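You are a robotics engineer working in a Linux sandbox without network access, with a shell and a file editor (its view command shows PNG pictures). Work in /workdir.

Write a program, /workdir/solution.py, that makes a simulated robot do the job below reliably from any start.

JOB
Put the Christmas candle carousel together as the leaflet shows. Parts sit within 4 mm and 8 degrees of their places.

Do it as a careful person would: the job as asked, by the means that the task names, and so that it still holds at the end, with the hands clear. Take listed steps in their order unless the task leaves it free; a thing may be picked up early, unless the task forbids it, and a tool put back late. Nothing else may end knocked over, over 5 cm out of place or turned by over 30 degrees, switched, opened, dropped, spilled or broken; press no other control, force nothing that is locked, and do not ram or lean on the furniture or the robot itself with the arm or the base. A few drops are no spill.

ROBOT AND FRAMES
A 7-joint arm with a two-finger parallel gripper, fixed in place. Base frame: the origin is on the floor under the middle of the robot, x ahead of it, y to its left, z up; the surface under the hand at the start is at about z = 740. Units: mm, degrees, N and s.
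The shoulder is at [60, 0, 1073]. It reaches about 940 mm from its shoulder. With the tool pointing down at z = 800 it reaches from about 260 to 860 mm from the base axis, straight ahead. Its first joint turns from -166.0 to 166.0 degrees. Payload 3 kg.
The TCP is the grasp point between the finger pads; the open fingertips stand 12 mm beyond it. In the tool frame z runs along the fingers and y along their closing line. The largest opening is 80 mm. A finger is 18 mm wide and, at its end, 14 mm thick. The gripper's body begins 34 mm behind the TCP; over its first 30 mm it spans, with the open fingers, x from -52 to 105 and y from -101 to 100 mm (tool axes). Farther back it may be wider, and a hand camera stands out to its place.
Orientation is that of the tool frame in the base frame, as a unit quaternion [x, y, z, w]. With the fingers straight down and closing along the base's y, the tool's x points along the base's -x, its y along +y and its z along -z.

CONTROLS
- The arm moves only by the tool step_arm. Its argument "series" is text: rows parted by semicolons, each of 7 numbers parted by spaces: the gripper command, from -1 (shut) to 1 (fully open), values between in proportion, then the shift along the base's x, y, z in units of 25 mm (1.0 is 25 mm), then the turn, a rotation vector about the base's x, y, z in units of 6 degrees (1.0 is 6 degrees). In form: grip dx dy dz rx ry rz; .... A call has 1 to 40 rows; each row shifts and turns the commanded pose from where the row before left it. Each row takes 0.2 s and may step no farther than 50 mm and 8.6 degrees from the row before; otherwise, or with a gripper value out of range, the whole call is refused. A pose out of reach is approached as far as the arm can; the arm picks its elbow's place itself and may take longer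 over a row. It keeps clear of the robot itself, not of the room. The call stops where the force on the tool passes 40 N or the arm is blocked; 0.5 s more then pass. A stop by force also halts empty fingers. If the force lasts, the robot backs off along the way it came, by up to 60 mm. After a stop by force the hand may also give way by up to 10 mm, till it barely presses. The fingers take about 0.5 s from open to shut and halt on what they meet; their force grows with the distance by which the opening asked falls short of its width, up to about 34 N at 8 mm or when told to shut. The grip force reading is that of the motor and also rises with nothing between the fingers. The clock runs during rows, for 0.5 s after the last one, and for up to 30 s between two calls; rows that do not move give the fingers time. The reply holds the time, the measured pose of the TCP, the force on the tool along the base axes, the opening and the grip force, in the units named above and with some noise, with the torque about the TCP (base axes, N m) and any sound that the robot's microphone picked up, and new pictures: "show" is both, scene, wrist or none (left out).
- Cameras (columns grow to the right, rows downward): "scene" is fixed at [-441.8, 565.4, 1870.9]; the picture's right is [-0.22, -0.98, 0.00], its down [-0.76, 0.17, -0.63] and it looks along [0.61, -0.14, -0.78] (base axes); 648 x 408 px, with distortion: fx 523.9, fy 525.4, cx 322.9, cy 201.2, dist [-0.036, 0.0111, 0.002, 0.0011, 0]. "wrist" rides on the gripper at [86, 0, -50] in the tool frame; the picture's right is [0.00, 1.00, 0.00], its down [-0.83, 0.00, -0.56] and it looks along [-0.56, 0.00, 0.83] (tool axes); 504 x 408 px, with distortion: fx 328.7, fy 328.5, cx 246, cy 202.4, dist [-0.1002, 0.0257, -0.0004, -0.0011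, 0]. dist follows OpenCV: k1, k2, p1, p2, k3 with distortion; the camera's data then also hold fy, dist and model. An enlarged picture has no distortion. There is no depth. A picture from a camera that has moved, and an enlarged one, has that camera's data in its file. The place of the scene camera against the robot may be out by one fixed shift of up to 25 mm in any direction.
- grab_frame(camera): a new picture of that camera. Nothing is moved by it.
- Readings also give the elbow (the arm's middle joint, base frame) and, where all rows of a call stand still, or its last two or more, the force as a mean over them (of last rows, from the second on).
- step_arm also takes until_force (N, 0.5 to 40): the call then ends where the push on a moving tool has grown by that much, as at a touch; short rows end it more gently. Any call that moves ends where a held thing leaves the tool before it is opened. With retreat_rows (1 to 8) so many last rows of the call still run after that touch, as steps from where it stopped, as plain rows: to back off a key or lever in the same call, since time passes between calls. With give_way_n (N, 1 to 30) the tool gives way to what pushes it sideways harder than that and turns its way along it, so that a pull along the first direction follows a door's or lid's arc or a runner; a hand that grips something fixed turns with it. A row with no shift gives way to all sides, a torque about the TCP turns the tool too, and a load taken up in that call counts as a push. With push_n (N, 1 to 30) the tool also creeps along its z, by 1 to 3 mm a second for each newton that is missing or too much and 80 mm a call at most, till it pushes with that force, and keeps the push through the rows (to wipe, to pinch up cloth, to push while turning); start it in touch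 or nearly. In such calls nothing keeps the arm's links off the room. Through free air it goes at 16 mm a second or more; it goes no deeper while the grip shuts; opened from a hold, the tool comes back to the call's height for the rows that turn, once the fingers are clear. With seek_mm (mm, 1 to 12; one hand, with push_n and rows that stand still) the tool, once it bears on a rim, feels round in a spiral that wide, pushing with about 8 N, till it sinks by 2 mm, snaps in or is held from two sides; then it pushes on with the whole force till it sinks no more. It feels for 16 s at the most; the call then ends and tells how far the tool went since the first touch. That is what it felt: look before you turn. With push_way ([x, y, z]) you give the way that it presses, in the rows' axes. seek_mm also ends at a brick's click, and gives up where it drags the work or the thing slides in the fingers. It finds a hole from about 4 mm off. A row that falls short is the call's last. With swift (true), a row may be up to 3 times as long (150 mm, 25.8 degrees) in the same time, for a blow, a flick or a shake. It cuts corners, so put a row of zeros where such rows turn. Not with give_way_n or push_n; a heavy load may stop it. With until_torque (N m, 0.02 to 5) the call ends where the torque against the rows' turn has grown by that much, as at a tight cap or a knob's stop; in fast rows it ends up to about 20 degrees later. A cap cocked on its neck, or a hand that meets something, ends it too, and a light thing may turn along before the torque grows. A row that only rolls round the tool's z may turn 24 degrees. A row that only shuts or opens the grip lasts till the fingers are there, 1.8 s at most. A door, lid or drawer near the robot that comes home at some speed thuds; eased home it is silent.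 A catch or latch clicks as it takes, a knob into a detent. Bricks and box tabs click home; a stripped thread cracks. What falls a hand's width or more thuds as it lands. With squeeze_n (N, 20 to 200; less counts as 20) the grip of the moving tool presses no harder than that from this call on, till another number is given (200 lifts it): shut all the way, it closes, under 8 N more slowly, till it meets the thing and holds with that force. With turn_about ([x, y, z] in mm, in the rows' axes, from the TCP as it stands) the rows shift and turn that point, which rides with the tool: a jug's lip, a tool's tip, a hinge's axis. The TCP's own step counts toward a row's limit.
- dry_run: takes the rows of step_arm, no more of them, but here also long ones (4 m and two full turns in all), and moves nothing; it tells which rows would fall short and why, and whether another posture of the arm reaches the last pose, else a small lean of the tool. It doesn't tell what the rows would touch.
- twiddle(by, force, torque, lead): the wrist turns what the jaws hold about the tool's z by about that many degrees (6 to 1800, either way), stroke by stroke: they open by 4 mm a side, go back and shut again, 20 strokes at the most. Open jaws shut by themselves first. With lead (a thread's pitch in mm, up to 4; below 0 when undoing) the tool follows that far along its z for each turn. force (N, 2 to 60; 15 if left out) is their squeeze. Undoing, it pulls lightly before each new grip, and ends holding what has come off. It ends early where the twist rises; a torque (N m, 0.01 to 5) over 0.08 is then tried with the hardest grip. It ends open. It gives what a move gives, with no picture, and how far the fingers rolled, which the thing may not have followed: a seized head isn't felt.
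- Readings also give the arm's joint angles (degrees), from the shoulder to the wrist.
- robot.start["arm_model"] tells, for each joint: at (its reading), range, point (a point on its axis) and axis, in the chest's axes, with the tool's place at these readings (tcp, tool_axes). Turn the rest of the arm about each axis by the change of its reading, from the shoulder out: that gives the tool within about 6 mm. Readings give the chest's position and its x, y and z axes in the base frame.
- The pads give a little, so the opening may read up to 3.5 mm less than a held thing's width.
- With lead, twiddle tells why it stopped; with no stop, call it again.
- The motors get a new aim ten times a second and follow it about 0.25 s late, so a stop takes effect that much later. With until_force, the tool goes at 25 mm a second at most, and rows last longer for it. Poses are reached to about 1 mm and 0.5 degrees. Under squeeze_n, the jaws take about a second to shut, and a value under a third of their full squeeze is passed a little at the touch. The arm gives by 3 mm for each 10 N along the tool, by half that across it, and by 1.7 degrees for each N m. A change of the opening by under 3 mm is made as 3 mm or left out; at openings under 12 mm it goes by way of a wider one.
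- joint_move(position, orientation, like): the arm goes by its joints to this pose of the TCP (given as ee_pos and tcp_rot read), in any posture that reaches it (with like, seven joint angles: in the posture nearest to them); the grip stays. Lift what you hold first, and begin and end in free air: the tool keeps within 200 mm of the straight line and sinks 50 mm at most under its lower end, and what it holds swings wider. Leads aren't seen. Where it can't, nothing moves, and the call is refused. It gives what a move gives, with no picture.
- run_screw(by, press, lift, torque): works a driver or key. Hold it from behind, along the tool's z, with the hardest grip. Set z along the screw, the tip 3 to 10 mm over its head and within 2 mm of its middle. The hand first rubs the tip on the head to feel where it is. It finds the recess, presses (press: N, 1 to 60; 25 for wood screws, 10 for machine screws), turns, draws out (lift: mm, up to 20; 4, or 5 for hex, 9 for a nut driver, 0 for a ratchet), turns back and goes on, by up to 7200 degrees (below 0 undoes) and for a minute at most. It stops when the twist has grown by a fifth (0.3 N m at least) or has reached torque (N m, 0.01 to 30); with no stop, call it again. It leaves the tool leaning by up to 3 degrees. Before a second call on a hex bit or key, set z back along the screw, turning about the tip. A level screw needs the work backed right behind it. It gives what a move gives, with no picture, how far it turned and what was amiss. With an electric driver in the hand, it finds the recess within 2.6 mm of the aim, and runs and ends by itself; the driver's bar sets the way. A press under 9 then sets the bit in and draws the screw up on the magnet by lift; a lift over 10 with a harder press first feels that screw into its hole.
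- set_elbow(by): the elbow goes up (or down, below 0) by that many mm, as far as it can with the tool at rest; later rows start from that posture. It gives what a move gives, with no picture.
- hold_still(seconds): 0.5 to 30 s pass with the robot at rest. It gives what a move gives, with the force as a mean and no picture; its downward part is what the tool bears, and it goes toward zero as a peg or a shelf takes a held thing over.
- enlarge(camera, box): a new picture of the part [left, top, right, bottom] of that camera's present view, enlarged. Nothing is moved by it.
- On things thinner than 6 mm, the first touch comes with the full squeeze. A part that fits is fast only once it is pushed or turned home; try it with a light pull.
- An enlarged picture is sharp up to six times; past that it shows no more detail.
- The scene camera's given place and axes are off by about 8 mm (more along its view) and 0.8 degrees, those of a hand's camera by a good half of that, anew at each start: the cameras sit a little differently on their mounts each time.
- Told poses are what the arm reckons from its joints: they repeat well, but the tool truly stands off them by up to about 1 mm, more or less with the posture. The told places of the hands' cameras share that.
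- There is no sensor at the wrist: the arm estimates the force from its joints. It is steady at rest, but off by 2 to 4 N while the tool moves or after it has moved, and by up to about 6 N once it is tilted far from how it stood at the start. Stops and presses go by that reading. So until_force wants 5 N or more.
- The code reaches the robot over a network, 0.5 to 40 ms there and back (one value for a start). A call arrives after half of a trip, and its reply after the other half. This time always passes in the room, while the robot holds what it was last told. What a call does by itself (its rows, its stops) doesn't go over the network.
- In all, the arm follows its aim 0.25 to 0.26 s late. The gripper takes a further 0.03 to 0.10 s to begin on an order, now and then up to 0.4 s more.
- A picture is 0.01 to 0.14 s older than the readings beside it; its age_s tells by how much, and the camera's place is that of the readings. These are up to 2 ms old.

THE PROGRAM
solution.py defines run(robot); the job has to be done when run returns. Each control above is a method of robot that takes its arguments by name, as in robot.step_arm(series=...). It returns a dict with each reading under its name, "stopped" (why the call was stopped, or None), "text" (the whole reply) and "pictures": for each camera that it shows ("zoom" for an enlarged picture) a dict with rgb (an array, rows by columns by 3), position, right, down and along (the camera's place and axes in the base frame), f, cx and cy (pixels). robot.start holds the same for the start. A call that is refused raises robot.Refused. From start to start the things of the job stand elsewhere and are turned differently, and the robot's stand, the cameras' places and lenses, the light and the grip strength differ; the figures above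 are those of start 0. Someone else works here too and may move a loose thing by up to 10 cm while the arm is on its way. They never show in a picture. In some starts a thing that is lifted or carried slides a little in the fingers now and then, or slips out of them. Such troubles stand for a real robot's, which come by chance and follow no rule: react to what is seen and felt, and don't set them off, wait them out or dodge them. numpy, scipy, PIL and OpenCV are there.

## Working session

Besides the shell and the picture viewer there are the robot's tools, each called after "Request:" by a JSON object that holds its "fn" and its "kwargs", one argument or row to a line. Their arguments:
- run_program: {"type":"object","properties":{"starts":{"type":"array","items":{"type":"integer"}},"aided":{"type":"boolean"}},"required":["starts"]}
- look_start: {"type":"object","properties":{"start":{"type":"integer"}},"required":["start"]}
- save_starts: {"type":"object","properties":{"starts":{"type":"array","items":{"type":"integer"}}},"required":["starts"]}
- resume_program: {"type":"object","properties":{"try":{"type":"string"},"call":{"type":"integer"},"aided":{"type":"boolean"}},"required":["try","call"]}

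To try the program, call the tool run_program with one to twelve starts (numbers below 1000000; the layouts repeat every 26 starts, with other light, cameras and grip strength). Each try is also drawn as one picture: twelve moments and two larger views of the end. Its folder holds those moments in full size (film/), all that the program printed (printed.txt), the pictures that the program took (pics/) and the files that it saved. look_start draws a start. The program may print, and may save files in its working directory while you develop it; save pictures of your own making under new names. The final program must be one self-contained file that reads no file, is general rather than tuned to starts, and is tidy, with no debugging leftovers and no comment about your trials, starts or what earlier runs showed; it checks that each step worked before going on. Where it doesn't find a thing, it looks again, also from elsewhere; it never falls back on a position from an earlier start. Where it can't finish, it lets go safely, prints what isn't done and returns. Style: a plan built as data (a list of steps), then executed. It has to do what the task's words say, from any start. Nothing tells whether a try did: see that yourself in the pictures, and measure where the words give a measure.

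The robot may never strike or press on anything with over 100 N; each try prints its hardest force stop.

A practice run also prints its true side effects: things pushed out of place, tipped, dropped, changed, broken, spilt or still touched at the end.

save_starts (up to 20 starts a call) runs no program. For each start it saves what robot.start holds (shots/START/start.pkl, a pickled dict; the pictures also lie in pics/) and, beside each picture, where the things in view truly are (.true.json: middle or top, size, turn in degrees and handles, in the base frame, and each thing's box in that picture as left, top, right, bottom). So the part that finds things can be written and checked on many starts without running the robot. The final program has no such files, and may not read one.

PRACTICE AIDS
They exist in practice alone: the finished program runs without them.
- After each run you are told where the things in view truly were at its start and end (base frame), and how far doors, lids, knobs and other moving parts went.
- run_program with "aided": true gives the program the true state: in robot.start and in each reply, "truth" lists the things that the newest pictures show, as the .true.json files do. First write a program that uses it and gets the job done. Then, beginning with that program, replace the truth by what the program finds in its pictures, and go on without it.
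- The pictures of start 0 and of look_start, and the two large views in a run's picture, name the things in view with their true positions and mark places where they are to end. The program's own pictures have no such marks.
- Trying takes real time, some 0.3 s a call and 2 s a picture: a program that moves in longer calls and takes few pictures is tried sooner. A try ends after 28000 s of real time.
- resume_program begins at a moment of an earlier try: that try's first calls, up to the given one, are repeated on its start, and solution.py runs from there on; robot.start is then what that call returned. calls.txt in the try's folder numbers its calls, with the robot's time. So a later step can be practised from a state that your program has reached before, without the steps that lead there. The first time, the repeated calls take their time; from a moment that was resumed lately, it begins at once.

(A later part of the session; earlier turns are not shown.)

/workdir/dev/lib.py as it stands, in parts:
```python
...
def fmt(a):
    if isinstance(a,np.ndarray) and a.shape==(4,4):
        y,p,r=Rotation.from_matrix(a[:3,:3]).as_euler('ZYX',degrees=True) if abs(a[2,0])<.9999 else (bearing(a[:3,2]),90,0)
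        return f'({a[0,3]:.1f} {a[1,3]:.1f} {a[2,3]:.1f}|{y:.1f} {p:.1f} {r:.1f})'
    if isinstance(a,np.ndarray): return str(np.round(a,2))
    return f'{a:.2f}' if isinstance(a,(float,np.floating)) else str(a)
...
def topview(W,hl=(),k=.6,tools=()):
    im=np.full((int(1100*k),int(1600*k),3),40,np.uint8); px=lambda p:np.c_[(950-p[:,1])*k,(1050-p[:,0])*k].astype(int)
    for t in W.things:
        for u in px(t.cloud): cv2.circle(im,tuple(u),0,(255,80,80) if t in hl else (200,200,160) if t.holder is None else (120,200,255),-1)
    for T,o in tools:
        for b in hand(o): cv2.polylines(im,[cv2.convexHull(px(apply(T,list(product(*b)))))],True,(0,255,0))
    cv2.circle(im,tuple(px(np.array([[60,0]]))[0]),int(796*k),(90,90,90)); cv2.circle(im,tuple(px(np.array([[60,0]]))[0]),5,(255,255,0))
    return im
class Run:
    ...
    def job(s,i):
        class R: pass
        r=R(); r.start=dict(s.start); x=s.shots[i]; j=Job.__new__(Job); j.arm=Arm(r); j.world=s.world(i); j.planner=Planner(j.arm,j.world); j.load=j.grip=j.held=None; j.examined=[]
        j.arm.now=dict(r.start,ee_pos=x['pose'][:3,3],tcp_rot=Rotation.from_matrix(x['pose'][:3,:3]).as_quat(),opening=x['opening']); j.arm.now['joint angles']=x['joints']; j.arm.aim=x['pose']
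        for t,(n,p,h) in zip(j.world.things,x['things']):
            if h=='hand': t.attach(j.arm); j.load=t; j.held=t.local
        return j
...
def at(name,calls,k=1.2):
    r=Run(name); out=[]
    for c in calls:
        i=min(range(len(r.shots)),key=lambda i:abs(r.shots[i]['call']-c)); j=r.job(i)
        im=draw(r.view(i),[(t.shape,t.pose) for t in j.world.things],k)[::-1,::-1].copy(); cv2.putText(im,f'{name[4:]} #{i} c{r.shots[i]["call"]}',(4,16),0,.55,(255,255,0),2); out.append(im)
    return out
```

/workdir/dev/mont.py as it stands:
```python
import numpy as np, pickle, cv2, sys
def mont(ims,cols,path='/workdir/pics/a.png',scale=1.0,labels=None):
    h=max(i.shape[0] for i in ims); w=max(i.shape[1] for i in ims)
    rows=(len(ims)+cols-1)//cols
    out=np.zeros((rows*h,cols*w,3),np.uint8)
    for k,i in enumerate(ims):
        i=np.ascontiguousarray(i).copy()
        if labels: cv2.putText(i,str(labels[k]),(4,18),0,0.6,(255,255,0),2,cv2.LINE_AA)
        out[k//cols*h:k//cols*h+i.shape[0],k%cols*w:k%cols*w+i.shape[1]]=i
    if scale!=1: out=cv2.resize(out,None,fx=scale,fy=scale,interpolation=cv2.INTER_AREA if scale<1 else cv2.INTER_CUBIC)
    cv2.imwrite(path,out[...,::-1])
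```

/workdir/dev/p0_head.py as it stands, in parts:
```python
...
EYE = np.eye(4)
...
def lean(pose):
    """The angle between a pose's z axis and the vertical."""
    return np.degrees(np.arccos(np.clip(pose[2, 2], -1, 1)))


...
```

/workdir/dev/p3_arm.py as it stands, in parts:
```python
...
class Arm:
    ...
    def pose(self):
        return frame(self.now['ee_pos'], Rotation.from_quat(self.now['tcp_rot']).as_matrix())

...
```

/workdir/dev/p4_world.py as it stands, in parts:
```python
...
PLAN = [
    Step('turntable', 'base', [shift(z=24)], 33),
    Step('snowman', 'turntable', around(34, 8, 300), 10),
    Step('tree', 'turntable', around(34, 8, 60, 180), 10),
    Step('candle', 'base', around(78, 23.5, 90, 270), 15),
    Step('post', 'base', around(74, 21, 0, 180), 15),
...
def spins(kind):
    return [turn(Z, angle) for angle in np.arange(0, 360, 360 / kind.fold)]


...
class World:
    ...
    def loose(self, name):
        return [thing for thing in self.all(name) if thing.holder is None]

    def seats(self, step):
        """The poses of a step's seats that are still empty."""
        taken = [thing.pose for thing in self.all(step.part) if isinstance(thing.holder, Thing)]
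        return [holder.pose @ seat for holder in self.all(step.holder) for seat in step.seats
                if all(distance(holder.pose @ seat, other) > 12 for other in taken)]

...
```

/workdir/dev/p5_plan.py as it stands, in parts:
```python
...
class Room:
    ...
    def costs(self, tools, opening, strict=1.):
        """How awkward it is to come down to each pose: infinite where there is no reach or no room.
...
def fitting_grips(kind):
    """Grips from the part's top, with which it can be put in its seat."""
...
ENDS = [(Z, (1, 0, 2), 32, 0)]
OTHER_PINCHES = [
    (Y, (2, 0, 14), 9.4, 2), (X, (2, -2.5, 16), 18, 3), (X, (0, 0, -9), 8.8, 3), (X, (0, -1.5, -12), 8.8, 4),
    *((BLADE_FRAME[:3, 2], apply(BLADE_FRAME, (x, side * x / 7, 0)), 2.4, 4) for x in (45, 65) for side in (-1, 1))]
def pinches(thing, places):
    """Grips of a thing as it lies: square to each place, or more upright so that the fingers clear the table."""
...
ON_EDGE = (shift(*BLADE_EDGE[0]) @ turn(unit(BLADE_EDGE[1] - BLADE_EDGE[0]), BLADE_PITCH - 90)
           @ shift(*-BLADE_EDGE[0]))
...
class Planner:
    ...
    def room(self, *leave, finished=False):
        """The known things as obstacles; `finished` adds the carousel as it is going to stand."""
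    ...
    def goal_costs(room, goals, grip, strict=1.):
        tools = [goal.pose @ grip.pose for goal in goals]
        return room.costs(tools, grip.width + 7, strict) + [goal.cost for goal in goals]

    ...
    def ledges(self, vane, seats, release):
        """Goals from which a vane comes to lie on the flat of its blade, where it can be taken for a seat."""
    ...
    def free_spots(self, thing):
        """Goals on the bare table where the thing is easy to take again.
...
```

Request:
{"fn": "run_program", "kwargs": {
  "starts": [52,53,54,55,56,57,58,59,60,61,62,63],
  "aided": true
}}

```text
start 52: the program ran to its end; ended at 2432 s after 1189 calls; force stops 0; side effects: none; picture: runs/025_start52/film.png
truly, at the start (base frame, mm): carousel base middle [488.0, 354.0, 768.0], turned -45.0 degrees; carousel turntable middle [335.0, 612.0, 813.0], turned -127.0 degrees; wooden tree middle [490.0, 669.0, 769.0], turned 39.0 degrees; wooden tree middle [100.0, 499.0, 769.0], turned -123.0 degrees; wooden snowman middle [676.0, 4.0, 764.0], turned 131.0 degrees; carousel post middle [196.0, 568.0, 811.0], turned -45.0 degrees; carousel candle middle [274.0, 489.0, 781.0], turned -45.0 degrees; carousel post middle [235.0, 529.0, 811.0], turned -45.0 degrees; carousel candle middle [313.0, 450.0, 781.0], turned -45.0 degrees; carousel bridge middle [241.0, 389.0, 746.0], turned 142.0 degrees; fan hub middle [541.0, 108.0, 762.0], turned 83.0 degrees; fan vane middle [623.0, 434.0, 752.0], turned -41.0 degrees; fan vane middle [655.0, 199.0, 764.0], turned 46.0 degrees; fan vane middle [416.0, 149.0, 752.0], turned 137.0 degrees; fan vane middle [742.0, 288.0, 751.0], turned 158.0 degrees; fan vane middle [830.0, 165.0, 752.0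], turned -26.0 degrees
truly, at the end (base frame, mm): carousel base middle [488.0, 354.0, 768.0], turned -45.0 degrees; carousel turntable middle [488.0, 354.0, 837.0], turned -104.0 degrees; wooden tree middle [454.0, 345.0, 801.0], turned 40.0 degrees; wooden tree middle [496.0, 386.0, 801.0], turned -92.0 degrees; wooden snowman middle [512.0, 330.0, 796.0], turned 116.0 degrees; carousel post middle [540.0, 301.0, 813.0], turned -123.0 degrees; carousel candle middle [543.0, 409.0, 799.0], turned -13.0 degrees; carousel post middle [435.0, 406.0, 813.0], turned -30.0 degrees; carousel candle middle [432.0, 299.0, 799.0], turned -88.0 degrees; carousel bridge middle [488.0, 354.0, 857.0], turned -45.0 degrees; fan hub middle [488.0, 353.0, 908.0], turned 135.0 degrees; fan vane middle [431.0, 338.0, 903.0], turned -165.0 degrees; fan vane middle [545.0, 369.0, 906.0], turned 15.0 degrees; fan vane middle [472.0, 297.0, 902.0], turned -105.0 degrees; fan vane middle [747.0, -164.0, 752.0], turned -72.0 degrees; fan vane middle [446.0, 395.0, 905.0], turned 135.0 degrees
1189 END cpu 837.69 wall 4449.74 | ['Not done: vane'] | drops: ['vane', 'turntable', 'hub', 'vane'] | troubles 56

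start 53: the program ran to its end; ended at 1954 s after 1187 calls; force stops 0; side effects: none; picture: runs/025_start53/film.png
truly, at the start (base frame, mm): carousel base middle [478.0, -5.0, 768.0], turned -12.0 degrees; carousel turntable middle [611.0, 246.0, 813.0], turned 14.0 degrees; wooden tree middle [486.0, 466.0, 769.0], turned 29.0 degrees; wooden tree middle [738.0, 408.0, 769.0], turned 79.0 degrees; wooden snowman middle [319.0, 45.0, 764.0], turned -54.0 degrees; carousel post middle [451.0, 362.0, 811.0], turned -106.0 degrees; carousel candle middle [421.0, 256.0, 781.0], turned -106.0 degrees; carousel post middle [436.0, 310.0, 811.0], turned -106.0 degrees; carousel candle middle [406.0, 203.0, 781.0], turned -106.0 degrees; carousel bridge middle [303.0, 290.0, 746.0], turned 109.0 degrees; fan hub middle [387.0, -366.0, 762.0], turned 177.0 degrees; fan vane middle [332.0, -199.0, 752.0], turned 162.0 degrees; fan vane middle [678.0, 116.0, 752.0], turned 43.0 degrees; fan vane middle [559.0, -224.0, 751.0], turned 55.0 degrees; fan vane middle [356.0, -453.0, 751.0], turned -158.0 degrees; fan vane middle [620.0, -320.0, 752.0], turned -4.0 degrees
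truly, at the end (base frame, mm): carousel base middle [481.0, -5.0, 768.0], turned -10.0 degrees; carousel turntable middle [481.0, -5.0, 837.0], turned -58.0 degrees; wooden tree middle [514.0, -4.0, 801.0], turned 16.0 degrees; wooden tree middle [463.0, 23.0, 801.0], turned 18.0 degrees; wooden snowman middle [464.0, -36.0, 796.0], turned -140.0 degrees; carousel post middle [451.0, 362.0, 811.0], turned -106.0 degrees; carousel candle middle [502.0, -89.0, 777.0], turned -102.0 degrees; carousel post middle [436.0, 310.0, 811.0], turned -106.0 degrees; carousel candle middle [494.0, 72.0, 799.0], turned -102.0 degrees; carousel bridge middle [303.0, 290.0, 746.0], turned 109.0 degrees; fan hub middle [387.0, -366.0, 762.0], turned 177.0 degrees; fan vane middle [332.0, -199.0, 752.0], turned 162.0 degrees; fan vane middle [678.0, 116.0, 752.0], turned 43.0 degrees; fan vane middle [657.0, -175.0, 752.0], turned 148.0 degrees; fan vane middle [356.0, -453.0, 751.0], turned -158.0 degrees; fan vane middle [620.0, -320.0, 752.0], turned -4.0 degrees
1187 END cpu 674.44 wall 3567.92 | ['Not done: candle, post, bridge, hub, vane'] | drops: ['tree', 'candle'] | troubles 30

start 54: the program ran to its end; ended at 1005 s after 763 calls; force stops 0; side effects: none; picture: runs/025_start54/film.png
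truly, at the start (base frame, mm): carousel base middle [404.0, 457.0, 768.0], turned -45.0 degrees; carousel turntable middle [324.0, 688.0, 813.0], turned 37.0 degrees; wooden tree middle [236.0, 803.0, 769.0], turned -129.0 degrees; wooden tree middle [194.0, 674.0, 769.0], turned -83.0 degrees; wooden snowman middle [513.0, 173.0, 764.0], turned -100.0 degrees; carousel post middle [115.0, 627.0, 811.0], turned -60.0 degrees; carousel candle middle [169.0, 530.0, 781.0], turned -60.0 degrees; carousel post middle [142.0, 579.0, 811.0], turned -60.0 degrees; carousel candle middle [196.0, 482.0, 781.0], turned -60.0 degrees; carousel bridge middle [95.0, 470.0, 746.0], turned 136.0 degrees; fan hub middle [238.0, 375.0, 762.0], turned 172.0 degrees; fan vane middle [567.0, 82.0, 752.0], turned 5.0 degrees; fan vane middle [428.0, 241.0, 752.0], turned -37.0 degrees; fan vane middle [624.0, 459.0, 752.0], turned 46.0 degrees; fan vane middle [802.0, 263.0, 752.0], turned -2.0 degrees; fan vane middle [817.0, 112.0, 752.0], turned 158.0 degrees
truly, at the end (base frame, mm): carousel base middle [404.0, 457.0, 768.0], turned -45.0 degrees; carousel turntable middle [404.0, 457.0, 837.0], turned 16.0 degrees; wooden tree middle [371.0, 447.0, 801.0], turned 172.0 degrees; wooden tree middle [412.0, 490.0, 801.0], turned -128.0 degrees; wooden snowman middle [428.0, 434.0, 796.0], turned -129.0 degrees; carousel post middle [352.0, 510.0, 813.0], turned -54.0 degrees; carousel post middle [456.0, 405.0, 813.0], turned -60.0 degrees; carousel candle middle [348.0, 402.0, 799.0], turned -86.0 degrees; carousel bridge middle [403.0, 457.0, 857.0], turned 135.0 degrees; fan hub middle [404.0, 457.0, 907.0], turned 136.0 degrees; fan vane middle [389.0, 400.0, 904.0],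 turned -104.0 degrees; fan vane middle [446.0, 416.0, 904.0], turned -44.0 degrees; fan vane middle [460.0, 473.0, 904.0], turned 16.0 degrees; fan vane middle [361.0, 498.0, 904.0], turned 136.0 degrees; fan vane middle [418.0, 514.0, 904.0], turned 76.0 degrees; fan vane middle [347.0, 441.0, 904.0], turned -164.0 degrees
 763 END cpu 141.25 wall 2205.46 | ['The carousel is put together.'] | drops: ['snowman', 'candle', 'post', 'post', 'post', 'hub'] | troubles 9

start 55: the program ran to its end; ended at 1895 s after 1169 calls; force stops 0; side effects: none; picture: runs/025_start55/film.png
truly, at the start (base frame, mm): carousel base middle [428.0, 442.0, 768.0], turned -50.0 degrees; carousel turntable middle [303.0, 704.0, 813.0], turned -49.0 degrees; wooden tree middle [315.0, 565.0, 769.0], turned 38.0 degrees; wooden tree middle [190.0, 691.0, 769.0], turned 94.0 degrees; wooden snowman middle [807.0, 108.0, 764.0], turned -170.0 degrees; carousel post middle [117.0, 651.0, 811.0], turned -48.0 degrees; carousel candle middle [191.0, 568.0, 781.0], turned -48.0 degrees; carousel post middle [154.0, 610.0, 811.0], turned -48.0 degrees; carousel candle middle [227.0, 527.0, 781.0], turned -48.0 degrees; carousel bridge middle [111.0, 491.0, 746.0], turned -47.0 degrees; fan hub middle [628.0, 354.0, 762.0], turned 103.0 degrees; fan vane middle [576.0, 147.0, 752.0], turned -47.0 degrees; fan vane middle [282.0, 254.0, 741.0], turned -5.0 degrees; fan vane middle [449.0, 221.0, 752.0], turned 51.0 degrees; fan vane middle [694.0, 237.0, 752.0], turned 105.0 degrees; fan vane middle [633.0, 43.0, 752.0], turned 171.0 degrees
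truly, at the end (base frame, mm): carousel base middle [428.0, 442.0, 768.0], turned -50.0 degrees; carousel turntable middle [428.0, 441.0, 837.0], turned -108.0 degrees; wooden tree middle [438.0, 474.0, 801.0], turned 20.0 degrees; wooden tree middle [395.0, 434.0, 801.0], turned 152.0 degrees; wooden snowman middle [452.0, 416.0, 796.0], turned 126.0 degrees; carousel post middle [380.0, 498.0, 813.0], turned -61.0 degrees; carousel candle middle [487.0, 492.0, 799.0], turned -78.0 degrees; carousel post middle [476.0, 385.0, 813.0], turned -56.0 degrees; carousel candle middle [368.0, 391.0, 799.0], turned -62.0 degrees; carousel bridge middle [428.0, 441.0, 857.0], turned -50.0 degrees; fan hub middle [428.0, 442.0, 907.0], turned 129.0 degrees; fan vane middle [487.0, 451.0, 904.0], turned 10.0 degrees; fan vane middle [449.0, 497.0, 904.0], turned 69.0 degrees; fan vane middle [466.0, 396.0, 904.0], turned -50.0 degrees; fan vane middle [408.0, 386.0, 904.0], turned -111.0 degrees; fan vane middle [391.0, 487.0, 904.0], turned 129.0 degrees
1169 END cpu 449.76 wall 3465.90 | ['The carousel is put together.'] | drops: ['turntable', 'candle', 'candle', 'post', 'post', 'post'] | troubles 20

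start 56: the program ran to its end; ended at 1646 s after 998 calls; force stops 0; side effects: none; picture: runs/025_start56/film.png
truly, at the start (base frame, mm): carousel base middle [523.0, 381.0, 768.0], turned -49.0 degrees; carousel turntable middle [400.0, 567.0, 813.0], turned 45.0 degrees; wooden tree middle [351.0, 315.0, 769.0], turned 16.0 degrees; wooden tree middle [375.0, 724.0, 769.0], turned 75.0 degrees; wooden snowman middle [428.0, 89.0, 764.0], turned -9.0 degrees; carousel post middle [193.0, 557.0, 811.0], turned -44.0 degrees; carousel candle middle [273.0, 480.0, 781.0], turned -44.0 degrees; carousel post middle [233.0, 519.0, 811.0], turned -44.0 degrees; carousel candle middle [313.0, 442.0, 781.0], turned -44.0 degrees; carousel bridge middle [116.0, 509.0, 746.0], turned 132.0 degrees; fan hub middle [510.0, 133.0, 762.0], turned 43.0 degrees; fan vane middle [899.0, 79.0, 752.0], turned -114.0 degrees; fan vane middle [740.0, 308.0, 751.0], turned -22.0 degrees; fan vane middle [706.0, -84.0, 752.0], turned -83.0 degrees; fan vane middle [437.0, 213.0, 751.0], turned 93.0 degrees; fan vane middle [682.0, 260.0, 752.0], turned -54.0 degrees
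truly, at the end (base frame, mm): carousel base middle [522.0, 381.0, 768.0], turned -49.0 degrees; carousel turntable middle [523.0, 381.0, 837.0], turned 12.0 degrees; wooden tree middle [533.0, 413.0, 801.0], turned 13.0 degrees; wooden tree middle [490.0, 374.0, 801.0], turned -94.0 degrees; wooden snowman middle [545.0, 355.0, 796.0], turned -43.0 degrees; carousel post middle [571.0, 326.0, 813.0], turned -124.0 degrees; carousel candle middle [581.0, 433.0, 799.0], turned -19.0 degrees; carousel post middle [474.0, 437.0, 813.0], turned -34.0 degrees; carousel candle middle [463.0, 330.0, 799.0], turned -78.0 degrees; carousel bridge middle [523.0, 382.0, 857.0], turned 131.0 degrees; fan hub middle [522.0, 381.0, 907.0], turned 72.0 degrees; fan vane middle [465.0, 369.0, 904.0], turned -168.0 degrees; fan vane middle [580.0, 393.0, 904.0], turned 12.0 degrees; fan vane middle [562.0, 337.0, 904.0], turned -48.0 degrees; fan vane middle [504.0, 325.0, 904.0], turned -108.0 degrees; fan vane middle [483.0, 424.0, 904.0], turned 132.0 degrees
 998 END cpu 440.81 wall 3243.71 | ['The carousel is put together.'] | drops: ['turntable', 'tree', 'vane', 'vane'] | troubles 26

start 57: the program ran to its end; ended at 1008 s after 773 calls; force stops 0; side effects: none; picture: runs/025_start57/film.png
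truly, at the start (base frame, mm): carousel base middle [544.0, 362.0, 768.0], turned -44.0 degrees; carousel turntable middle [528.0, 669.0, 813.0], turned -94.0 degrees; wooden tree middle [173.0, 550.0, 769.0], turned 154.0 degrees; wooden tree middle [396.0, 585.0, 769.0], turned 170.0 degrees; wooden snowman middle [824.0, 209.0, 764.0], turned 164.0 degrees; carousel post middle [262.0, 567.0, 811.0], turned -44.0 degrees; carousel candle middle [341.0, 489.0, 781.0], turned -44.0 degrees; carousel post middle [301.0, 528.0, 811.0], turned -44.0 degrees; carousel candle middle [381.0, 451.0, 781.0], turned -44.0 degrees; carousel bridge middle [278.0, 413.0, 746.0], turned 143.0 degrees; fan hub middle [584.0, 126.0, 762.0], turned -90.0 degrees; fan vane middle [772.0, 337.0, 752.0], turned 96.0 degrees; fan vane middle [482.0, 175.0, 752.0], turned -177.0 degrees; fan vane middle [716.0, 76.0, 751.0], turned -54.0 degrees; fan vane middle [907.0, -68.0, 751.0], turned 6.0 degrees; fan vane middle [732.0, -44.0, 752.0], turned -149.0 degrees
truly, at the end (base frame, mm): carousel base middle [544.0, 362.0, 768.0], turned -44.0 degrees; carousel turntable middle [544.0, 362.0, 837.0], turned -104.0 degrees; wooden tree middle [512.0, 353.0, 801.0], turned -176.0 degrees; wooden tree middle [553.0, 395.0, 801.0], turned 141.0 degrees; wooden snowman middle [569.0, 338.0, 796.0], turned -30.0 degrees; carousel post middle [598.0, 311.0, 813.0], turned -119.0 degrees; carousel candle middle [597.0, 419.0, 799.0], turned -13.0 degrees; carousel post middle [491.0, 414.0, 813.0], turned -99.0 degrees; carousel candle middle [490.0, 306.0, 799.0], turned -88.0 degrees; carousel bridge middle [544.0, 362.0, 857.0], turned 136.0 degrees; fan hub middle [544.0, 362.0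, 907.0], turned -46.0 degrees; fan vane middle [561.0, 419.0, 904.0], turned 74.0 degrees; fan vane middle [503.0, 405.0, 904.0], turned 134.0 degrees; fan vane middle [585.0, 320.0, 904.0], turned -46.0 degrees; fan vane middle [528.0, 306.0, 904.0], turned -106.0 degrees; fan vane middle [487.0, 348.0, 904.0], turned -166.0 degrees
 773 END cpu 166.61 wall 2358.34 | ['The carousel is put together.'] | drops: ['tree', 'post', 'vane'] | troubles 4

start 58: the program ran to its end; ended at 1051 s after 652 calls; force stops 0; side effects: none; picture: runs/025_start58/film.png
truly, at the start (base frame, mm): carousel base middle [342.0, 410.0, 768.0], turned 129.0 degrees; carousel turntable middle [250.0, 674.0, 813.0], turned -180.0 degrees; wooden tree middle [451.0, 542.0, 769.0], turned -127.0 degrees; wooden tree middle [62.0, 821.0, 769.0], turned -108.0 degrees; wooden snowman middle [505.0, -13.0, 764.0], turned -130.0 degrees; carousel post middle [39.0, 664.0, 811.0], turned -48.0 degrees; carousel candle middle [113.0, 582.0, 781.0], turned -48.0 degrees; carousel post middle [75.0, 623.0, 811.0], turned -48.0 degrees; carousel candle middle [150.0, 541.0, 781.0], turned -48.0 degrees; carousel bridge middle [63.0, 487.0, 746.0], turned -49.0 degrees; fan hub middle [394.0, 157.0, 762.0], turned 119.0 degrees; fan vane middle [480.0, 300.0, 764.0], turned 47.0 degrees; fan vane middle [691.0, 436.0, 751.0], turned 13.0 degrees; fan vane middle [619.0, 319.0, 752.0], turned -43.0 degrees; fan vane middle [615.0, -49.0, 752.0], turned -117.0 degrees; fan vane middle [492.0, 84.0, 752.0], turned -146.0 degrees
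truly, at the end (base frame, mm): carousel base middle [342.0, 409.0, 768.0], turned 130.0 degrees; carousel turntable middle [342.0, 409.0, 837.0], turned 131.0 degrees; wooden tree middle [353.0, 441.0, 801.0], turned -146.0 degrees; wooden tree middle [309.0, 402.0, 801.0], turned 170.0 degrees; wooden snowman middle [365.0, 383.0, 796.0], turned -150.0 degrees; carousel post middle [389.0, 352.0, 813.0], turned -50.0 degrees; carousel candle middle [282.0, 359.0, 799.0], turned 21.0 degrees; carousel post middle [294.0, 466.0, 813.0], turned -58.0 degrees; carousel candle middle [402.0, 459.0, 799.0], turned -66.0 degrees; carousel bridge middle [63.0, 487.0, 746.0], turned -49.0 degrees; fan hub middle [394.0, 157.0, 762.0], turned 119.0 degrees; fan vane middle [642.0, 102.0, 758.0], turned -130.0 degrees; fan vane middle [722.0, 240.0, 752.0], turned 26.0 degrees; fan vane middle [619.0, 319.0, 752.0], turned -43.0 degrees; fan vane middle [615.0, -49.0, 752.0], turned -117.0 degrees; fan vane middle [492.0, 84.0, 752.0], turned -146.0 degrees
 652 END cpu 195.91 wall 2290.80 | ['Not done: bridge, hub, vane'] | drops: ['vane', 'tree', 'candle', 'post', 'post'] | troubles 27

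start 59: the program ran to its end; ended at 1074 s after 804 calls; force stops 0; side effects: none; picture: runs/025_start59/film.png
truly, at the start (base frame, mm): carousel base middle [417.0, 417.0, 768.0], turned -45.0 degrees; carousel turntable middle [429.0, 647.0, 813.0], turned 45.0 degrees; wooden tree middle [280.0, 739.0, 769.0], turned -97.0 degrees; wooden tree middle [252.0, 609.0, 769.0], turned -30.0 degrees; wooden snowman middle [344.0, 268.0, 764.0], turned -178.0 degrees; carousel post middle [106.0, 643.0, 811.0], turned -43.0 degrees; carousel candle middle [187.0, 567.0, 781.0], turned -43.0 degrees; carousel post middle [146.0, 605.0, 811.0], turned -43.0 degrees; carousel candle middle [227.0, 529.0, 781.0], turned -43.0 degrees; carousel bridge middle [121.0, 502.0, 746.0], turned -34.0 degrees; fan hub middle [230.0, 368.0, 762.0], turned -101.0 degrees; fan vane middle [426.0, 224.0, 752.0], turned 39.0 degrees; fan vane middle [603.0, 98.0, 752.0], turned 140.0 degrees; fan vane middle [613.0, 487.0, 752.0], turned -122.0 degrees; fan vane middle [804.0, 139.0, 751.0], turned -17.0 degrees; fan vane middle [746.0, 346.0, 752.0], turned 59.0 degrees
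truly, at the end (base frame, mm): carousel base middle [417.0, 417.0, 768.0], turned -45.0 degrees; carousel turntable middle [417.0, 417.0, 837.0], turned 15.0 degrees; wooden tree middle [384.0, 408.0, 801.0], turned 67.0 degrees; wooden tree middle [426.0, 450.0, 801.0], turned -75.0 degrees; wooden snowman middle [441.0, 393.0, 796.0], turned 136.0 degrees; carousel post middle [470.0, 365.0, 813.0], turned -122.0 degrees; carousel candle middle [472.0, 472.0, 799.0], turned 46.0 degrees; carousel post middle [365.0, 469.0, 813.0], turned -31.0 degrees; carousel candle middle [362.0, 362.0, 799.0], turned -74.0 degrees; carousel bridge middle [418.0, 417.0, 857.0], turned -45.0 degrees; fan hub middle [417.0, 417.0, 907.0], turned -104.0 degrees; fan vane middle [431.0, 475.0, 904.0], turned 76.0 degrees; fan vane middle [460.0, 376.0, 904.0], turned -44.0 degrees; fan vane middle [375.0, 458.0, 904.0], turned 136.0 degrees; fan vane middle [474.0, 434.0, 904.0], turned 16.0 degrees; fan vane middle [361.0, 401.0, 904.0], turned -164.0 degrees
 804 END cpu 202.09 wall 2529.36 | ['The carousel is put together.'] | drops: ['post', 'bridge', 'vane'] | troubles 6

start 60: the program ran to its end; ended at 853 s after 661 calls; force stops 0; side effects: none; picture: runs/025_start60/film.png
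truly, at the start (base frame, mm): carousel base middle [356.0, 348.0, 768.0], turned -138.0 degrees; carousel turntable middle [291.0, 714.0, 813.0], turned -24.0 degrees; wooden tree middle [380.0, 557.0, 769.0], turned 153.0 degrees; wooden tree middle [150.0, 803.0, 769.0], turned 80.0 degrees; wooden snowman middle [694.0, 379.0, 764.0], turned 25.0 degrees; carousel post middle [105.0, 646.0, 811.0], turned -52.0 degrees; carousel candle middle [174.0, 559.0, 781.0], turned -52.0 degrees; carousel post middle [140.0, 603.0, 811.0], turned -52.0 degrees; carousel candle middle [209.0, 516.0, 781.0], turned -52.0 degrees; carousel bridge middle [82.0, 504.0, 746.0], turned -32.0 degrees; fan hub middle [472.0, 172.0, 762.0], turned -169.0 degrees; fan vane middle [774.0, 316.0, 752.0], turned -50.0 degrees; fan vane middle [576.0, 274.0, 764.0], turned 44.0 degrees; fan vane middle [532.0, 81.0, 751.0], turned -8.0 degrees; fan vane middle [583.0, 501.0, 752.0], turned -12.0 degrees; fan vane middle [806.0, 123.0, 751.0], turned -86.0 degrees
truly, at the end (base frame, mm): carousel base middle [356.0, 348.0, 768.0], turned -138.0 degrees; carousel turntable middle [357.0, 348.0, 837.0], turned -78.0 degrees; wooden tree middle [350.0, 381.0, 801.0], turned 150.0 degrees; wooden tree middle [332.0, 325.0, 801.0], turned 61.0 degrees; wooden snowman middle [389.0, 337.0, 796.0], turned 8.0 degrees; carousel post middle [302.0, 298.0, 813.0], turned -93.0 degrees; carousel candle middle [409.0, 291.0, 799.0], turned -32.0 degrees; carousel post middle [411.0, 398.0, 813.0], turned -63.0 degrees; carousel candle middle [304.0, 405.0, 799.0], turned -31.0 degrees; carousel bridge middle [356.0, 348.0, 857.0], turned -138.0 degrees; fan hub middle [357.0, 348.0, 907.0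], turned -133.0 degrees; fan vane middle [300.0, 362.0, 904.0], turned 167.0 degrees; fan vane middle [398.0, 391.0, 904.0], turned 47.0 degrees; fan vane middle [340.0, 404.0, 904.0], turned 107.0 degrees; fan vane middle [374.0, 291.0, 904.0], turned -73.0 degrees; fan vane middle [414.0, 334.0, 904.0], turned -13.0 degrees
 661 END cpu 140.64 wall 2004.73 | ['The carousel is put together.'] | drops: ['candle', 'post'] | troubles 3

start 61: the program ran to its end; ended at 2362 s after 1216 calls; force stops 0; side effects: none; picture: runs/025_start61/film.png
truly, at the start (base frame, mm): carousel base middle [538.0, 385.0, 768.0], turned 136.0 degrees; carousel turntable middle [449.0, 554.0, 813.0], turned -50.0 degrees; wooden tree middle [392.0, 685.0, 769.0], turned 175.0 degrees; wooden tree middle [165.0, 681.0, 769.0], turned -81.0 degrees; wooden snowman middle [898.0, 279.0, 764.0], turned 76.0 degrees; carousel post middle [273.0, 583.0, 811.0], turned -44.0 degrees; carousel candle middle [352.0, 505.0, 781.0], turned -44.0 degrees; carousel post middle [313.0, 544.0, 811.0], turned -44.0 degrees; carousel candle middle [392.0, 467.0, 781.0], turned -44.0 degrees; carousel bridge middle [215.0, 472.0, 746.0], turned -19.0 degrees; fan hub middle [468.0, 218.0, 762.0], turned 170.0 degrees; fan vane middle [760.0, 285.0, 752.0], turned 15.0 degrees; fan vane middle [848.0, 190.0, 751.0], turned 127.0 degrees; fan vane middle [568.0, 98.0, 752.0], turned -74.0 degrees; fan vane middle [768.0, -66.0, 752.0], turned 85.0 degrees; fan vane middle [590.0, 187.0, 752.0], turned 128.0 degrees
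truly, at the end (base frame, mm): carousel base middle [537.0, 385.0, 768.0], turned 136.0 degrees; carousel turntable middle [537.0, 385.0, 837.0], turned -104.0 degrees; wooden tree middle [561.0, 361.0, 801.0], turned -170.0 degrees; wooden tree middle [545.0, 417.0, 801.0], turned -125.0 degrees; wooden snowman middle [504.0, 376.0, 796.0], turned 32.0 degrees; carousel post middle [590.0, 333.0, 813.0], turned -125.0 degrees; carousel candle middle [591.0, 441.0, 799.0], turned -13.0 degrees; carousel post middle [484.0, 436.0, 813.0], turned -14.0 degrees; carousel candle middle [483.0, 328.0, 799.0], turned -88.0 degrees; carousel bridge middle [537.0, 385.0, 857.0], turned 136.0 degrees; fan hub middle [537.0, 385.0, 908.0], turned -162.0 degrees; fan vane middle [593.0, 403.0, 903.0], turned 18.0 degrees; fan vane middle [770.0, 233.0, 752.0], turned -179.0 degrees; fan vane middle [493.0, 424.0, 903.0], turned 138.0 degrees; fan vane middle [481.0, 366.0, 906.0], turned -162.0 degrees; fan vane middle [581.0, 346.0, 905.0], turned -42.0 degrees
1216 END cpu 820.24 wall 4321.51 | ['Not done: vane'] | drops: ['post', 'vane', 'vane', 'vane', 'vane', 'vane'] | troubles 52

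start 62: the program ran to its end; ended at 912 s after 704 calls; force stops 0; side effects: none; picture: runs/025_start62/film.png
truly, at the start (base frame, mm): carousel base middle [556.0, 449.0, 768.0], turned -47.0 degrees; carousel turntable middle [449.0, 729.0, 813.0], turned 48.0 degrees; wooden tree middle [503.0, 658.0, 769.0], turned -22.0 degrees; wooden tree middle [256.0, 457.0, 769.0], turned 51.0 degrees; wooden snowman middle [606.0, 274.0, 764.0], turned -124.0 degrees; carousel post middle [242.0, 628.0, 811.0], turned -32.0 degrees; carousel candle middle [336.0, 568.0, 781.0], turned -32.0 degrees; carousel post middle [289.0, 598.0, 811.0], turned -32.0 degrees; carousel candle middle [383.0, 539.0, 781.0], turned -32.0 degrees; carousel bridge middle [354.0, 374.0, 746.0], turned 148.0 degrees; fan hub middle [747.0, 399.0, 762.0], turned -42.0 degrees; fan vane middle [698.0, 125.0, 752.0], turned 2.0 degrees; fan vane middle [755.0, 263.0, 764.0], turned 56.0 degrees; fan vane middle [912.0, 81.0, 758.0], turned 65.0 degrees; fan vane middle [484.0, 269.0, 751.0], turned -41.0 degrees; fan vane middle [849.0, 330.0, 752.0], turned -2.0 degrees
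truly, at the end (base frame, mm): carousel base middle [556.0, 449.0, 768.0], turned -47.0 degrees; carousel turntable middle [556.0, 448.0, 837.0], turned 13.0 degrees; wooden tree middle [523.0, 441.0, 801.0], turned -24.0 degrees; wooden tree middle [566.0, 481.0, 801.0], turned 33.0 degrees; wooden snowman middle [579.0, 424.0, 796.0], turned -172.0 degrees; carousel post middle [505.0, 502.0, 813.0], turned -16.0 degrees; carousel candle middle [612.0, 502.0, 799.0], turned -14.0 degrees; carousel post middle [606.0, 395.0, 813.0], turned -91.0 degrees; carousel candle middle [499.0, 395.0, 799.0], turned -74.0 degrees; carousel bridge middle [556.0, 448.0, 857.0], turned -46.0 degrees; fan hub middle [556.0, 448.0, 907.0], turned -43.0 degrees; fan vane middle [543.0, 391.0, 904.0], turned -103.0 degrees; fan vane middle [613.0, 466.0, 904.0], turned 17.0 degrees; fan vane middle [513.0, 489.0, 904.0], turned 137.0 degrees; fan vane middle [570.0, 506.0, 906.0], turned 77.0 degrees; fan vane middle [600.0, 408.0, 904.0], turned -43.0 degrees
 704 END cpu 132.23 wall 2185.78 | ['The carousel is put together.'] | drops: ['candle', 'candle', 'post', 'hub'] | troubles 6

start 63: the program ran to its end; ended at 1159 s after 864 calls; force stops 0; side effects: none; picture: runs/025_start63/film.png
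truly, at the start (base frame, mm): carousel base middle [407.0, 418.0, 768.0], turned -45.0 degrees; carousel turntable middle [297.0, 629.0, 813.0], turned -59.0 degrees; wooden tree middle [550.0, 502.0, 769.0], turned 177.0 degrees; wooden tree middle [471.0, 575.0, 769.0], turned 3.0 degrees; wooden snowman middle [814.0, 277.0, 764.0], turned -58.0 degrees; carousel post middle [92.0, 626.0, 811.0], turned -33.0 degrees; carousel candle middle [185.0, 565.0, 781.0], turned -33.0 degrees; carousel post middle [138.0, 596.0, 811.0], turned -33.0 degrees; carousel candle middle [231.0, 535.0, 781.0], turned -33.0 degrees; carousel bridge middle [336.0, 792.0, 746.0], turned -46.0 degrees; fan hub middle [434.0, 184.0, 762.0], turned 52.0 degrees; fan vane middle [275.0, 309.0, 751.0], turned -121.0 degrees; fan vane middle [633.0, 398.0, 751.0], turned 14.0 degrees; fan vane middle [718.0, 323.0, 752.0], turned -97.0 degrees; fan vane middle [843.0, 103.0, 752.0], turned 54.0 degrees; fan vane middle [640.0, 44.0, 752.0], turned -63.0 degrees
truly, at the end (base frame, mm): carousel base middle [407.0, 418.0, 768.0], turned -45.0 degrees; carousel turntable middle [406.0, 418.0, 837.0], turned -105.0 degrees; wooden tree middle [415.0, 451.0, 801.0], turned 177.0 degrees; wooden tree middle [374.0, 409.0, 801.0], turned 108.0 degrees; wooden snowman middle [430.0, 394.0, 796.0], turned 148.0 degrees; carousel post middle [354.0, 470.0, 813.0], turned -29.0 degrees; carousel post middle [459.0, 365.0, 813.0], turned -121.0 degrees; carousel candle middle [351.0, 362.0, 799.0], turned -74.0 degrees; carousel bridge middle [407.0, 418.0, 857.0], turned 135.0 degrees; fan hub middle [406.0, 418.0, 907.0], turned 74.0 degrees; fan vane middle [349.0, 404.0, 904.0], turned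 -166.0 degrees; fan vane middle [423.0, 475.0, 904.0], turned 74.0 degrees; fan vane middle [390.0, 362.0, 904.0], turned -106.0 degrees; fan vane middle [365.0, 461.0, 904.0], turned 134.0 degrees; fan vane middle [464.0, 432.0, 904.0], turned 14.0 degrees; fan vane middle [447.0, 376.0, 904.0], turned -46.0 degrees
 864 END cpu 174.26 wall 2573.55 | ['The carousel is put together.'] | drops: ['snowman', 'post', 'bridge', 'bridge', 'hub', 'vane'] | troubles 8
```

```bash
cd /workdir/dev; cat > tr <<'E'
#!/bin/bash
# tr RUN_START : drops, troubles (repeats folded)
grep -E " (DROP|TROUBLE|STOP|REFUSED|SOUND|unload|forget) " /workdir/runs/$1/log.txt | awk '{k=$0; sub(/^ *[0-9]+ /,"",k); if(k==p){n++} else {if(n)printf " x%d",n+1; printf "\n%s",substr($0,1,100); n=0}; p=k} END{if(n)printf " x%d",n+1; print ""}' | sed 's/TROUBLE //' | head -${2:-40}
E
chmod +x tr; for s in 52 53 58 61; do echo "== $s"; ./tr 025_start$s 22; done
```

```text
== 52

  90 DROP vane (718.1 -96.4 856.4|-30.1 -9.3 -90.1)
  91 the vane slipped out of the fingers
 142 DROP turntable (334.7 613.9 810.4|-6.7 -0.2 0.2)
 143 the turntable slipped out of the fingers
 412 DROP hub (540.9 109.2 809.6|-37.0 -0.6 0.5)
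 414 the hub slipped out of the fingers
 645 DROP vane (780.3 83.6 777.3|-123.5 -11.6 -89.5)
 647 the vane slipped out of the fingers
 675 something has been moved
 686 unload (813.5 3.4 755.1|129.5 0.0 -28.0)
 736 no vane can be taken x51
== 53

 168 DROP tree (461.2 24.5 816.3|74.7 -0.2 -0.4)
 170 the tree slipped out of the fingers
 227 DROP candle (465.5 -81.5 812.8|-40.8 -0.5 -0.1)
 228 the candle slipped out of the fingers
 270 the candle is not where it was x3
 339 no candle can be taken
 348 forget candle (526.8 -129.7 747.0|-150.8 90.0 0.0)
 378 the candle is not where it was
 388 no candle can be taken
 397 forget candle (526.2 -128.9 747.0|-150.2 90.0 0.0)
 428 the candle is not where it was
 439 no candle can be taken
 448 forget candle (525.6 -129.6 747.0|-150.3 90.0 0.0)
 507 no candle can be taken x4
 751 the candle is not where it was
 762 no candle can be taken
 771 forget candle (540.1 -120.5 744.9|-149.4 86.3 0.3)
 802 the candle is not where it was x3
 869 no candle can be taken
 878 forget candle (526.7 -130.4 745.6|-146.9 88.8 5.9)
 908 the candle is not where it was
== 58

  58 DROP vane (453.9 273.6 832.7|47.5 2.7 -1.7)
  59 the vane slipped out of the fingers
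 209 DROP tree (62.1 821.7 765.2|-135.0 0.0 0.0)
 253 something has been moved
 286 STOP step_arm stopped in row 3: it sank and bears again, or is held from two sides; the command
 306 DROP candle (114.1 580.6 814.2|-18.7 -0.2 0.0)
 307 the candle slipped out of the fingers
 348 something has been moved
 377 DROP post (294.5 466.7 786.3|84.7 0.0 -0.1)
 423 DROP post (38.4 663.4 828.2|86.9 -0.0 -0.2)
 425 the post slipped out of the fingers
 461 no bridge can be taken x22
== 61

  60 STOP step_arm stopped in row 6: the held thing left the tool; the commanded pose is now the mea
  60 SOUND heard: thud
  61 the vane slipped out of the fingers
 279 DROP post (274.6 582.0 816.9|75.1 -0.5 0.4)
 280 the post slipped out of the fingers
 510 DROP vane (851.1 43.6 810.3|135.0 -11.7 -88.8)
 511 the vane slipped out of the fingers
 522 forget vane (804.5 240.3 754.1|164.7 -1.3 125.0)
 553 DROP vane (647.3 179.5 754.6|52.3 -0.7 -28.5)
 590 DROP vane (850.8 43.5 810.2|135.0 -11.4 -89.4)
 592 the vane slipped out of the fingers
 618 DROP vane (784.1 18.2 825.6|89.3 1.0 -157.8)
 619 the vane slipped out of the fingers
 667 DROP vane (784.5 28.6 817.1|94.2 -9.1 -88.8)
 668 the vane slipped out of the fingers
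 682 something has been moved
 768 the vane is not where it was
 826 no vane can be taken x44
```

```bash
cd /workdir/dev; ./lg 025_start52 686 736 | grep -v "sight vane\|seat " | cut -c1-120| tail -14; ./lg 025_start61 768 826 | grep -v "seat " | cut -c1-120 | tail -22; cat > t.py <<'E'
from lib import *
ims=at('025_start52',[736,745],1)+at('025_start53',[232,236,270,280],1)+at('025_start58',[461,468],1)+at('025_start61',[826],1)
mont(ims,3)
E
python3 t.py
```

```text
#126  686 follow (488.2 354.7 740.0|134.3 0.0 0.0) 0.75 286
 686 unload (813.5 3.4 755.1|129.5 0.0 -28.0)
#127  696 move vane 9.40 3.21 (813.5 3.4 754.4|129.5 0.0 -28.0) tool (803.5 -2.2 775.6|129.5 0.0 152.0)
 703   gripped 9.20 (803.4 -2.4 775.8|129.5 0.0 151.8)
 712   slid (0.5 -0.0 0.7|0.0 2.7 0.9) 0.68
#131  717   inserted 0.50 [0 0] [ 0.4 -0.8 -0.7] (502.4 339.2 934.6|-47.0 -4.1 -178.5)
#132  722   sight hub (487.0 354.4 884.7|14.8 -1.5 1.8) 0.71 974
 735   stop in row 14: [-0.4  0.7  0.5] [504.5 335.4 932.6]
 735 press 0.96
 736 TROUBLE no vane can be taken
#142  768   sight vane (629.5 25.6 745.4|26.9 -9.1 -80.1) 0.18 275
 768 TROUBLE the vane is not where it was
#143 #144 #145  778 follow (536.4 385.3 740.4|135.9 0.0 0.0) 0.79 550
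 778 move vane 32 7.94 (632.2 23.2 745.5|11.8 -6.8 -80.1) tool (632.8 25.3 753.5|-167.0 0.0 180.0)
#146  782   sight vane (632.3 22.4 745.7|12.0 -6.3 -79.8) 0.82 278
 785   gripped 31.70 (633.3 24.5 753.8|-166.6 -0.1 -179.9)
 789   sight vane (632.3 21.2 816.3|12.5 -5.2 -79.8) 0.74 145
#147  793   sight vane (647.8 178.6 810.8|55.1 -11.9 -89.5) 0.77 148
#148  798 move vane 9.40 2.78 (645.7 180.2 754.4|47.9 0.0 -28.0) tool (638.7 189.2 775.6|-132.1 0.0 -152.0)
#149  804   sight vane (648.3 179.7 754.5|52.2 -0.7 -28.1) 0.85 227
 807   gripped 9.20 (641.1 188.1 775.9|-127.8 -0.0 -152.0)
 811   sight vane (622.5 199.7 817.1|52.7 -0.5 -28.3) 0.64 75
 811   slid (0.5 -0.3 0.4|0.9 1.4 -0.0) 0.70
#150  816   sight vane (521.6 399.4 952.8|135.3 -1.7 1.9) 0.77 78
#151  816   sight hub (536.8 384.6 885.1|16.2 2.4 0.4) 0.61 1131
 819   sight vane (522.1 399.5 927.5|136.2 -1.5 1.8) 0.75 73
#152  819   sight hub (537.3 384.5 885.1|16.3 2.2 -0.2) 0.60 1088
 821   inserted 0.15 [0 0] [-0.1  0.9  0.8] (521.9 400.0 935.0|-43.5 1.5 177.4)
#153  826   sight hub (537.2 384.2 885.1|18.5 1.5 -1.6) 0.67 1065
 826   sight vane (521.5 399.1 902.7|138.2 3.9 3.3) 0.76 198
 826 TROUBLE no vane can be taken
```

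View /workdir/pics/a.png

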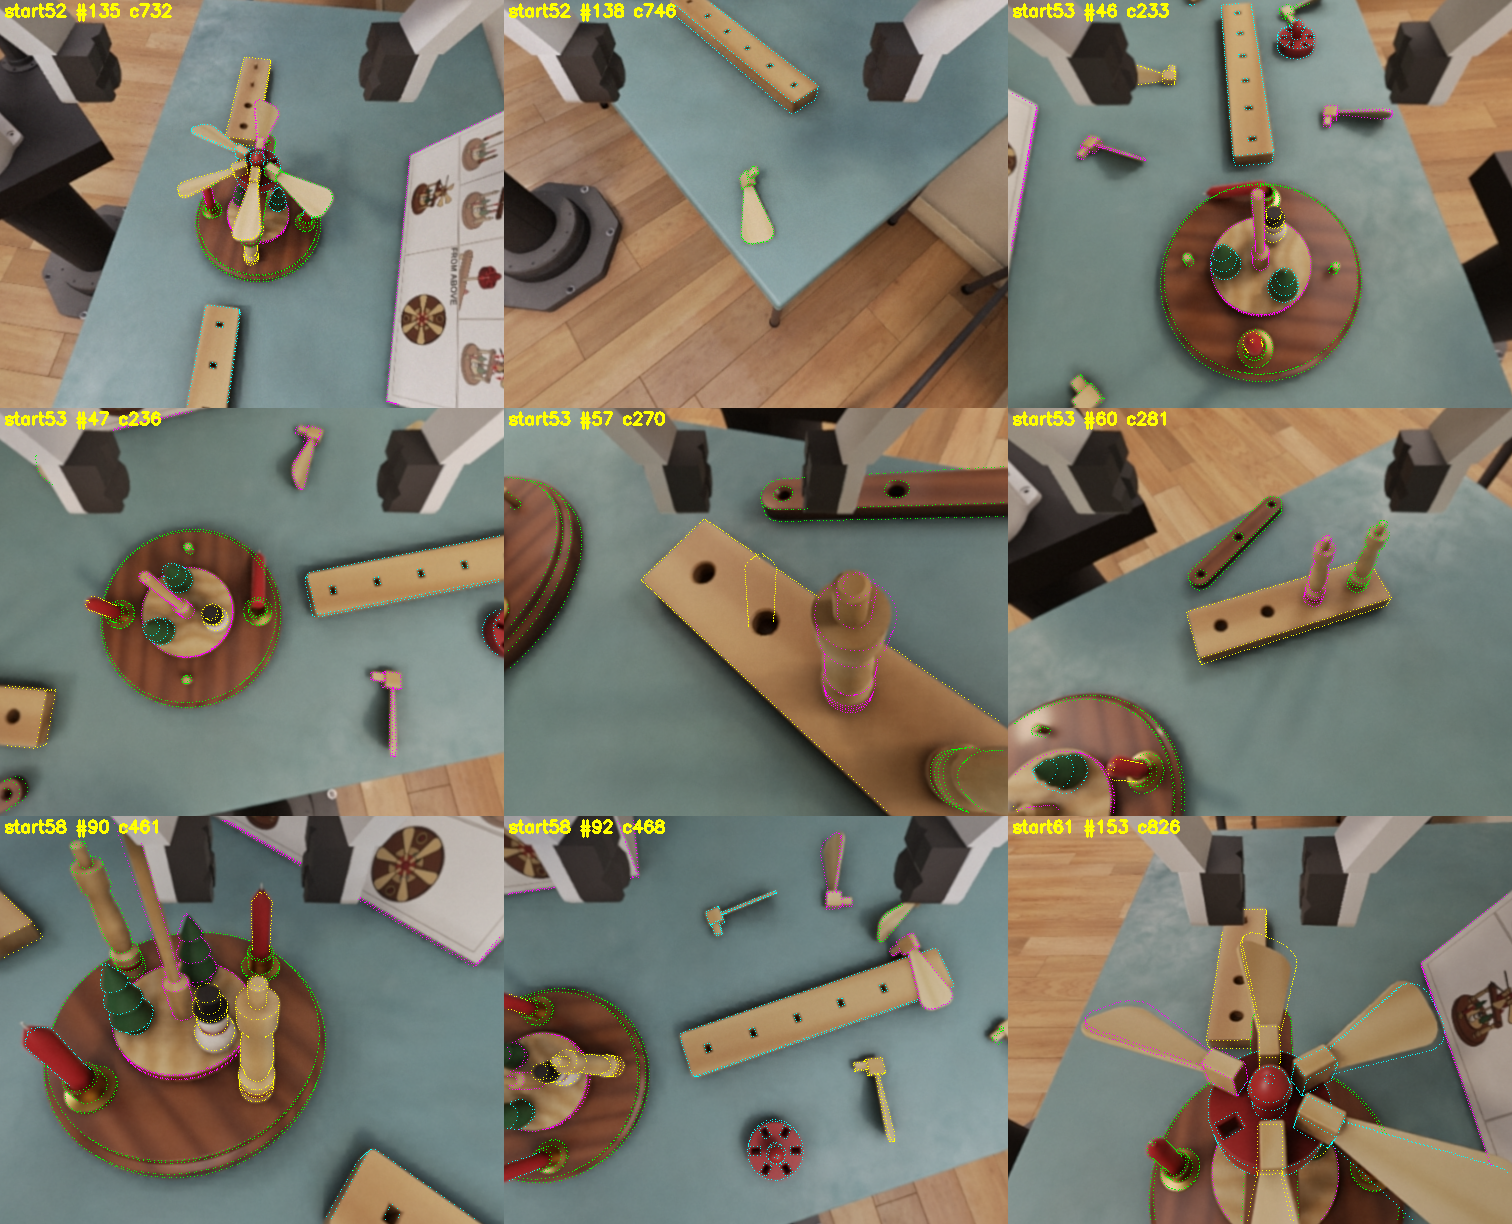

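```bash
cd /workdir/dev; cat > t.py <<'E'
from lib import *
ims=[]
for name,i,step in (('025_start52',138,7),('025_start58',90,5),('025_start61',153,7)):
    r=Run(name); j=r.job(i+2); W=j.world; P=j.planner; st=PLAN[step]
    for x in W.loose(st.part):
        print(name,fmt(x.pose),'lean',round(lean(x.pose)),'r',round(np.linalg.norm(x.pose[:2,3]-(60,0))))
        if st.part=='vane':
            for tag,places in (('ends',ENDS),('other',OTHER_PINCHES)):
                g=pinches(x,places); c=np.array([P.room().costs([x.pose@k.pose],k.opening)[0] for k in g]); print('  ',tag,len(g),(c<np.inf).sum(), sorted({k.width for k,cc in zip(g,c) if cc<np.inf}))
            print('   free',len(P.free_spots(x)),'ledges',len(P.ledges(x,P.seats(st),ON_EDGE)),len(P.ledges(x,[],EYE)))
        else:
            for g in fitting_grips(x.kind):
                print('  ',P.room().costs([x.pose@s@g.pose for s in spins(x.kind)],g.opening),P.goal_costs(P.room(x),P.seats(st),g))
            print('   free',len(P.free_spots(x)))
    ims.append(topview(W,W.loose(st.part),.5))
mont(ims,2)
E
python3 t.py 2>&1 | cut -c1-200
```

```text
025_start52 (737.4 -127.3 759.1|-72.6 6.6 151.9) lean 151 r 689
   ends 0 0 []
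   other 694 206 [8.8]
   free 624 ledges 8 20
025_start58 (509.8 236.3 740.0|137.0 0.0 0.0) lean 0 r 508
   [inf inf] [1.83 1.87]
   [inf inf] [0.33 0.47]
   [inf inf] [inf inf]
   [inf inf] [0.39 0.57]
   [inf inf] [0.42 0.63]
   [inf inf] [0.45 0.66]
   [inf inf] [2.26 2.46]
   free 46
025_start61 (806.7 231.2 746.3|-178.9 -9.4 90.4) lean 90 r 782
   ends 40 8 [32]
   other 278 76 [2.4, 8.8]
   free 624 ledges 15 15
```

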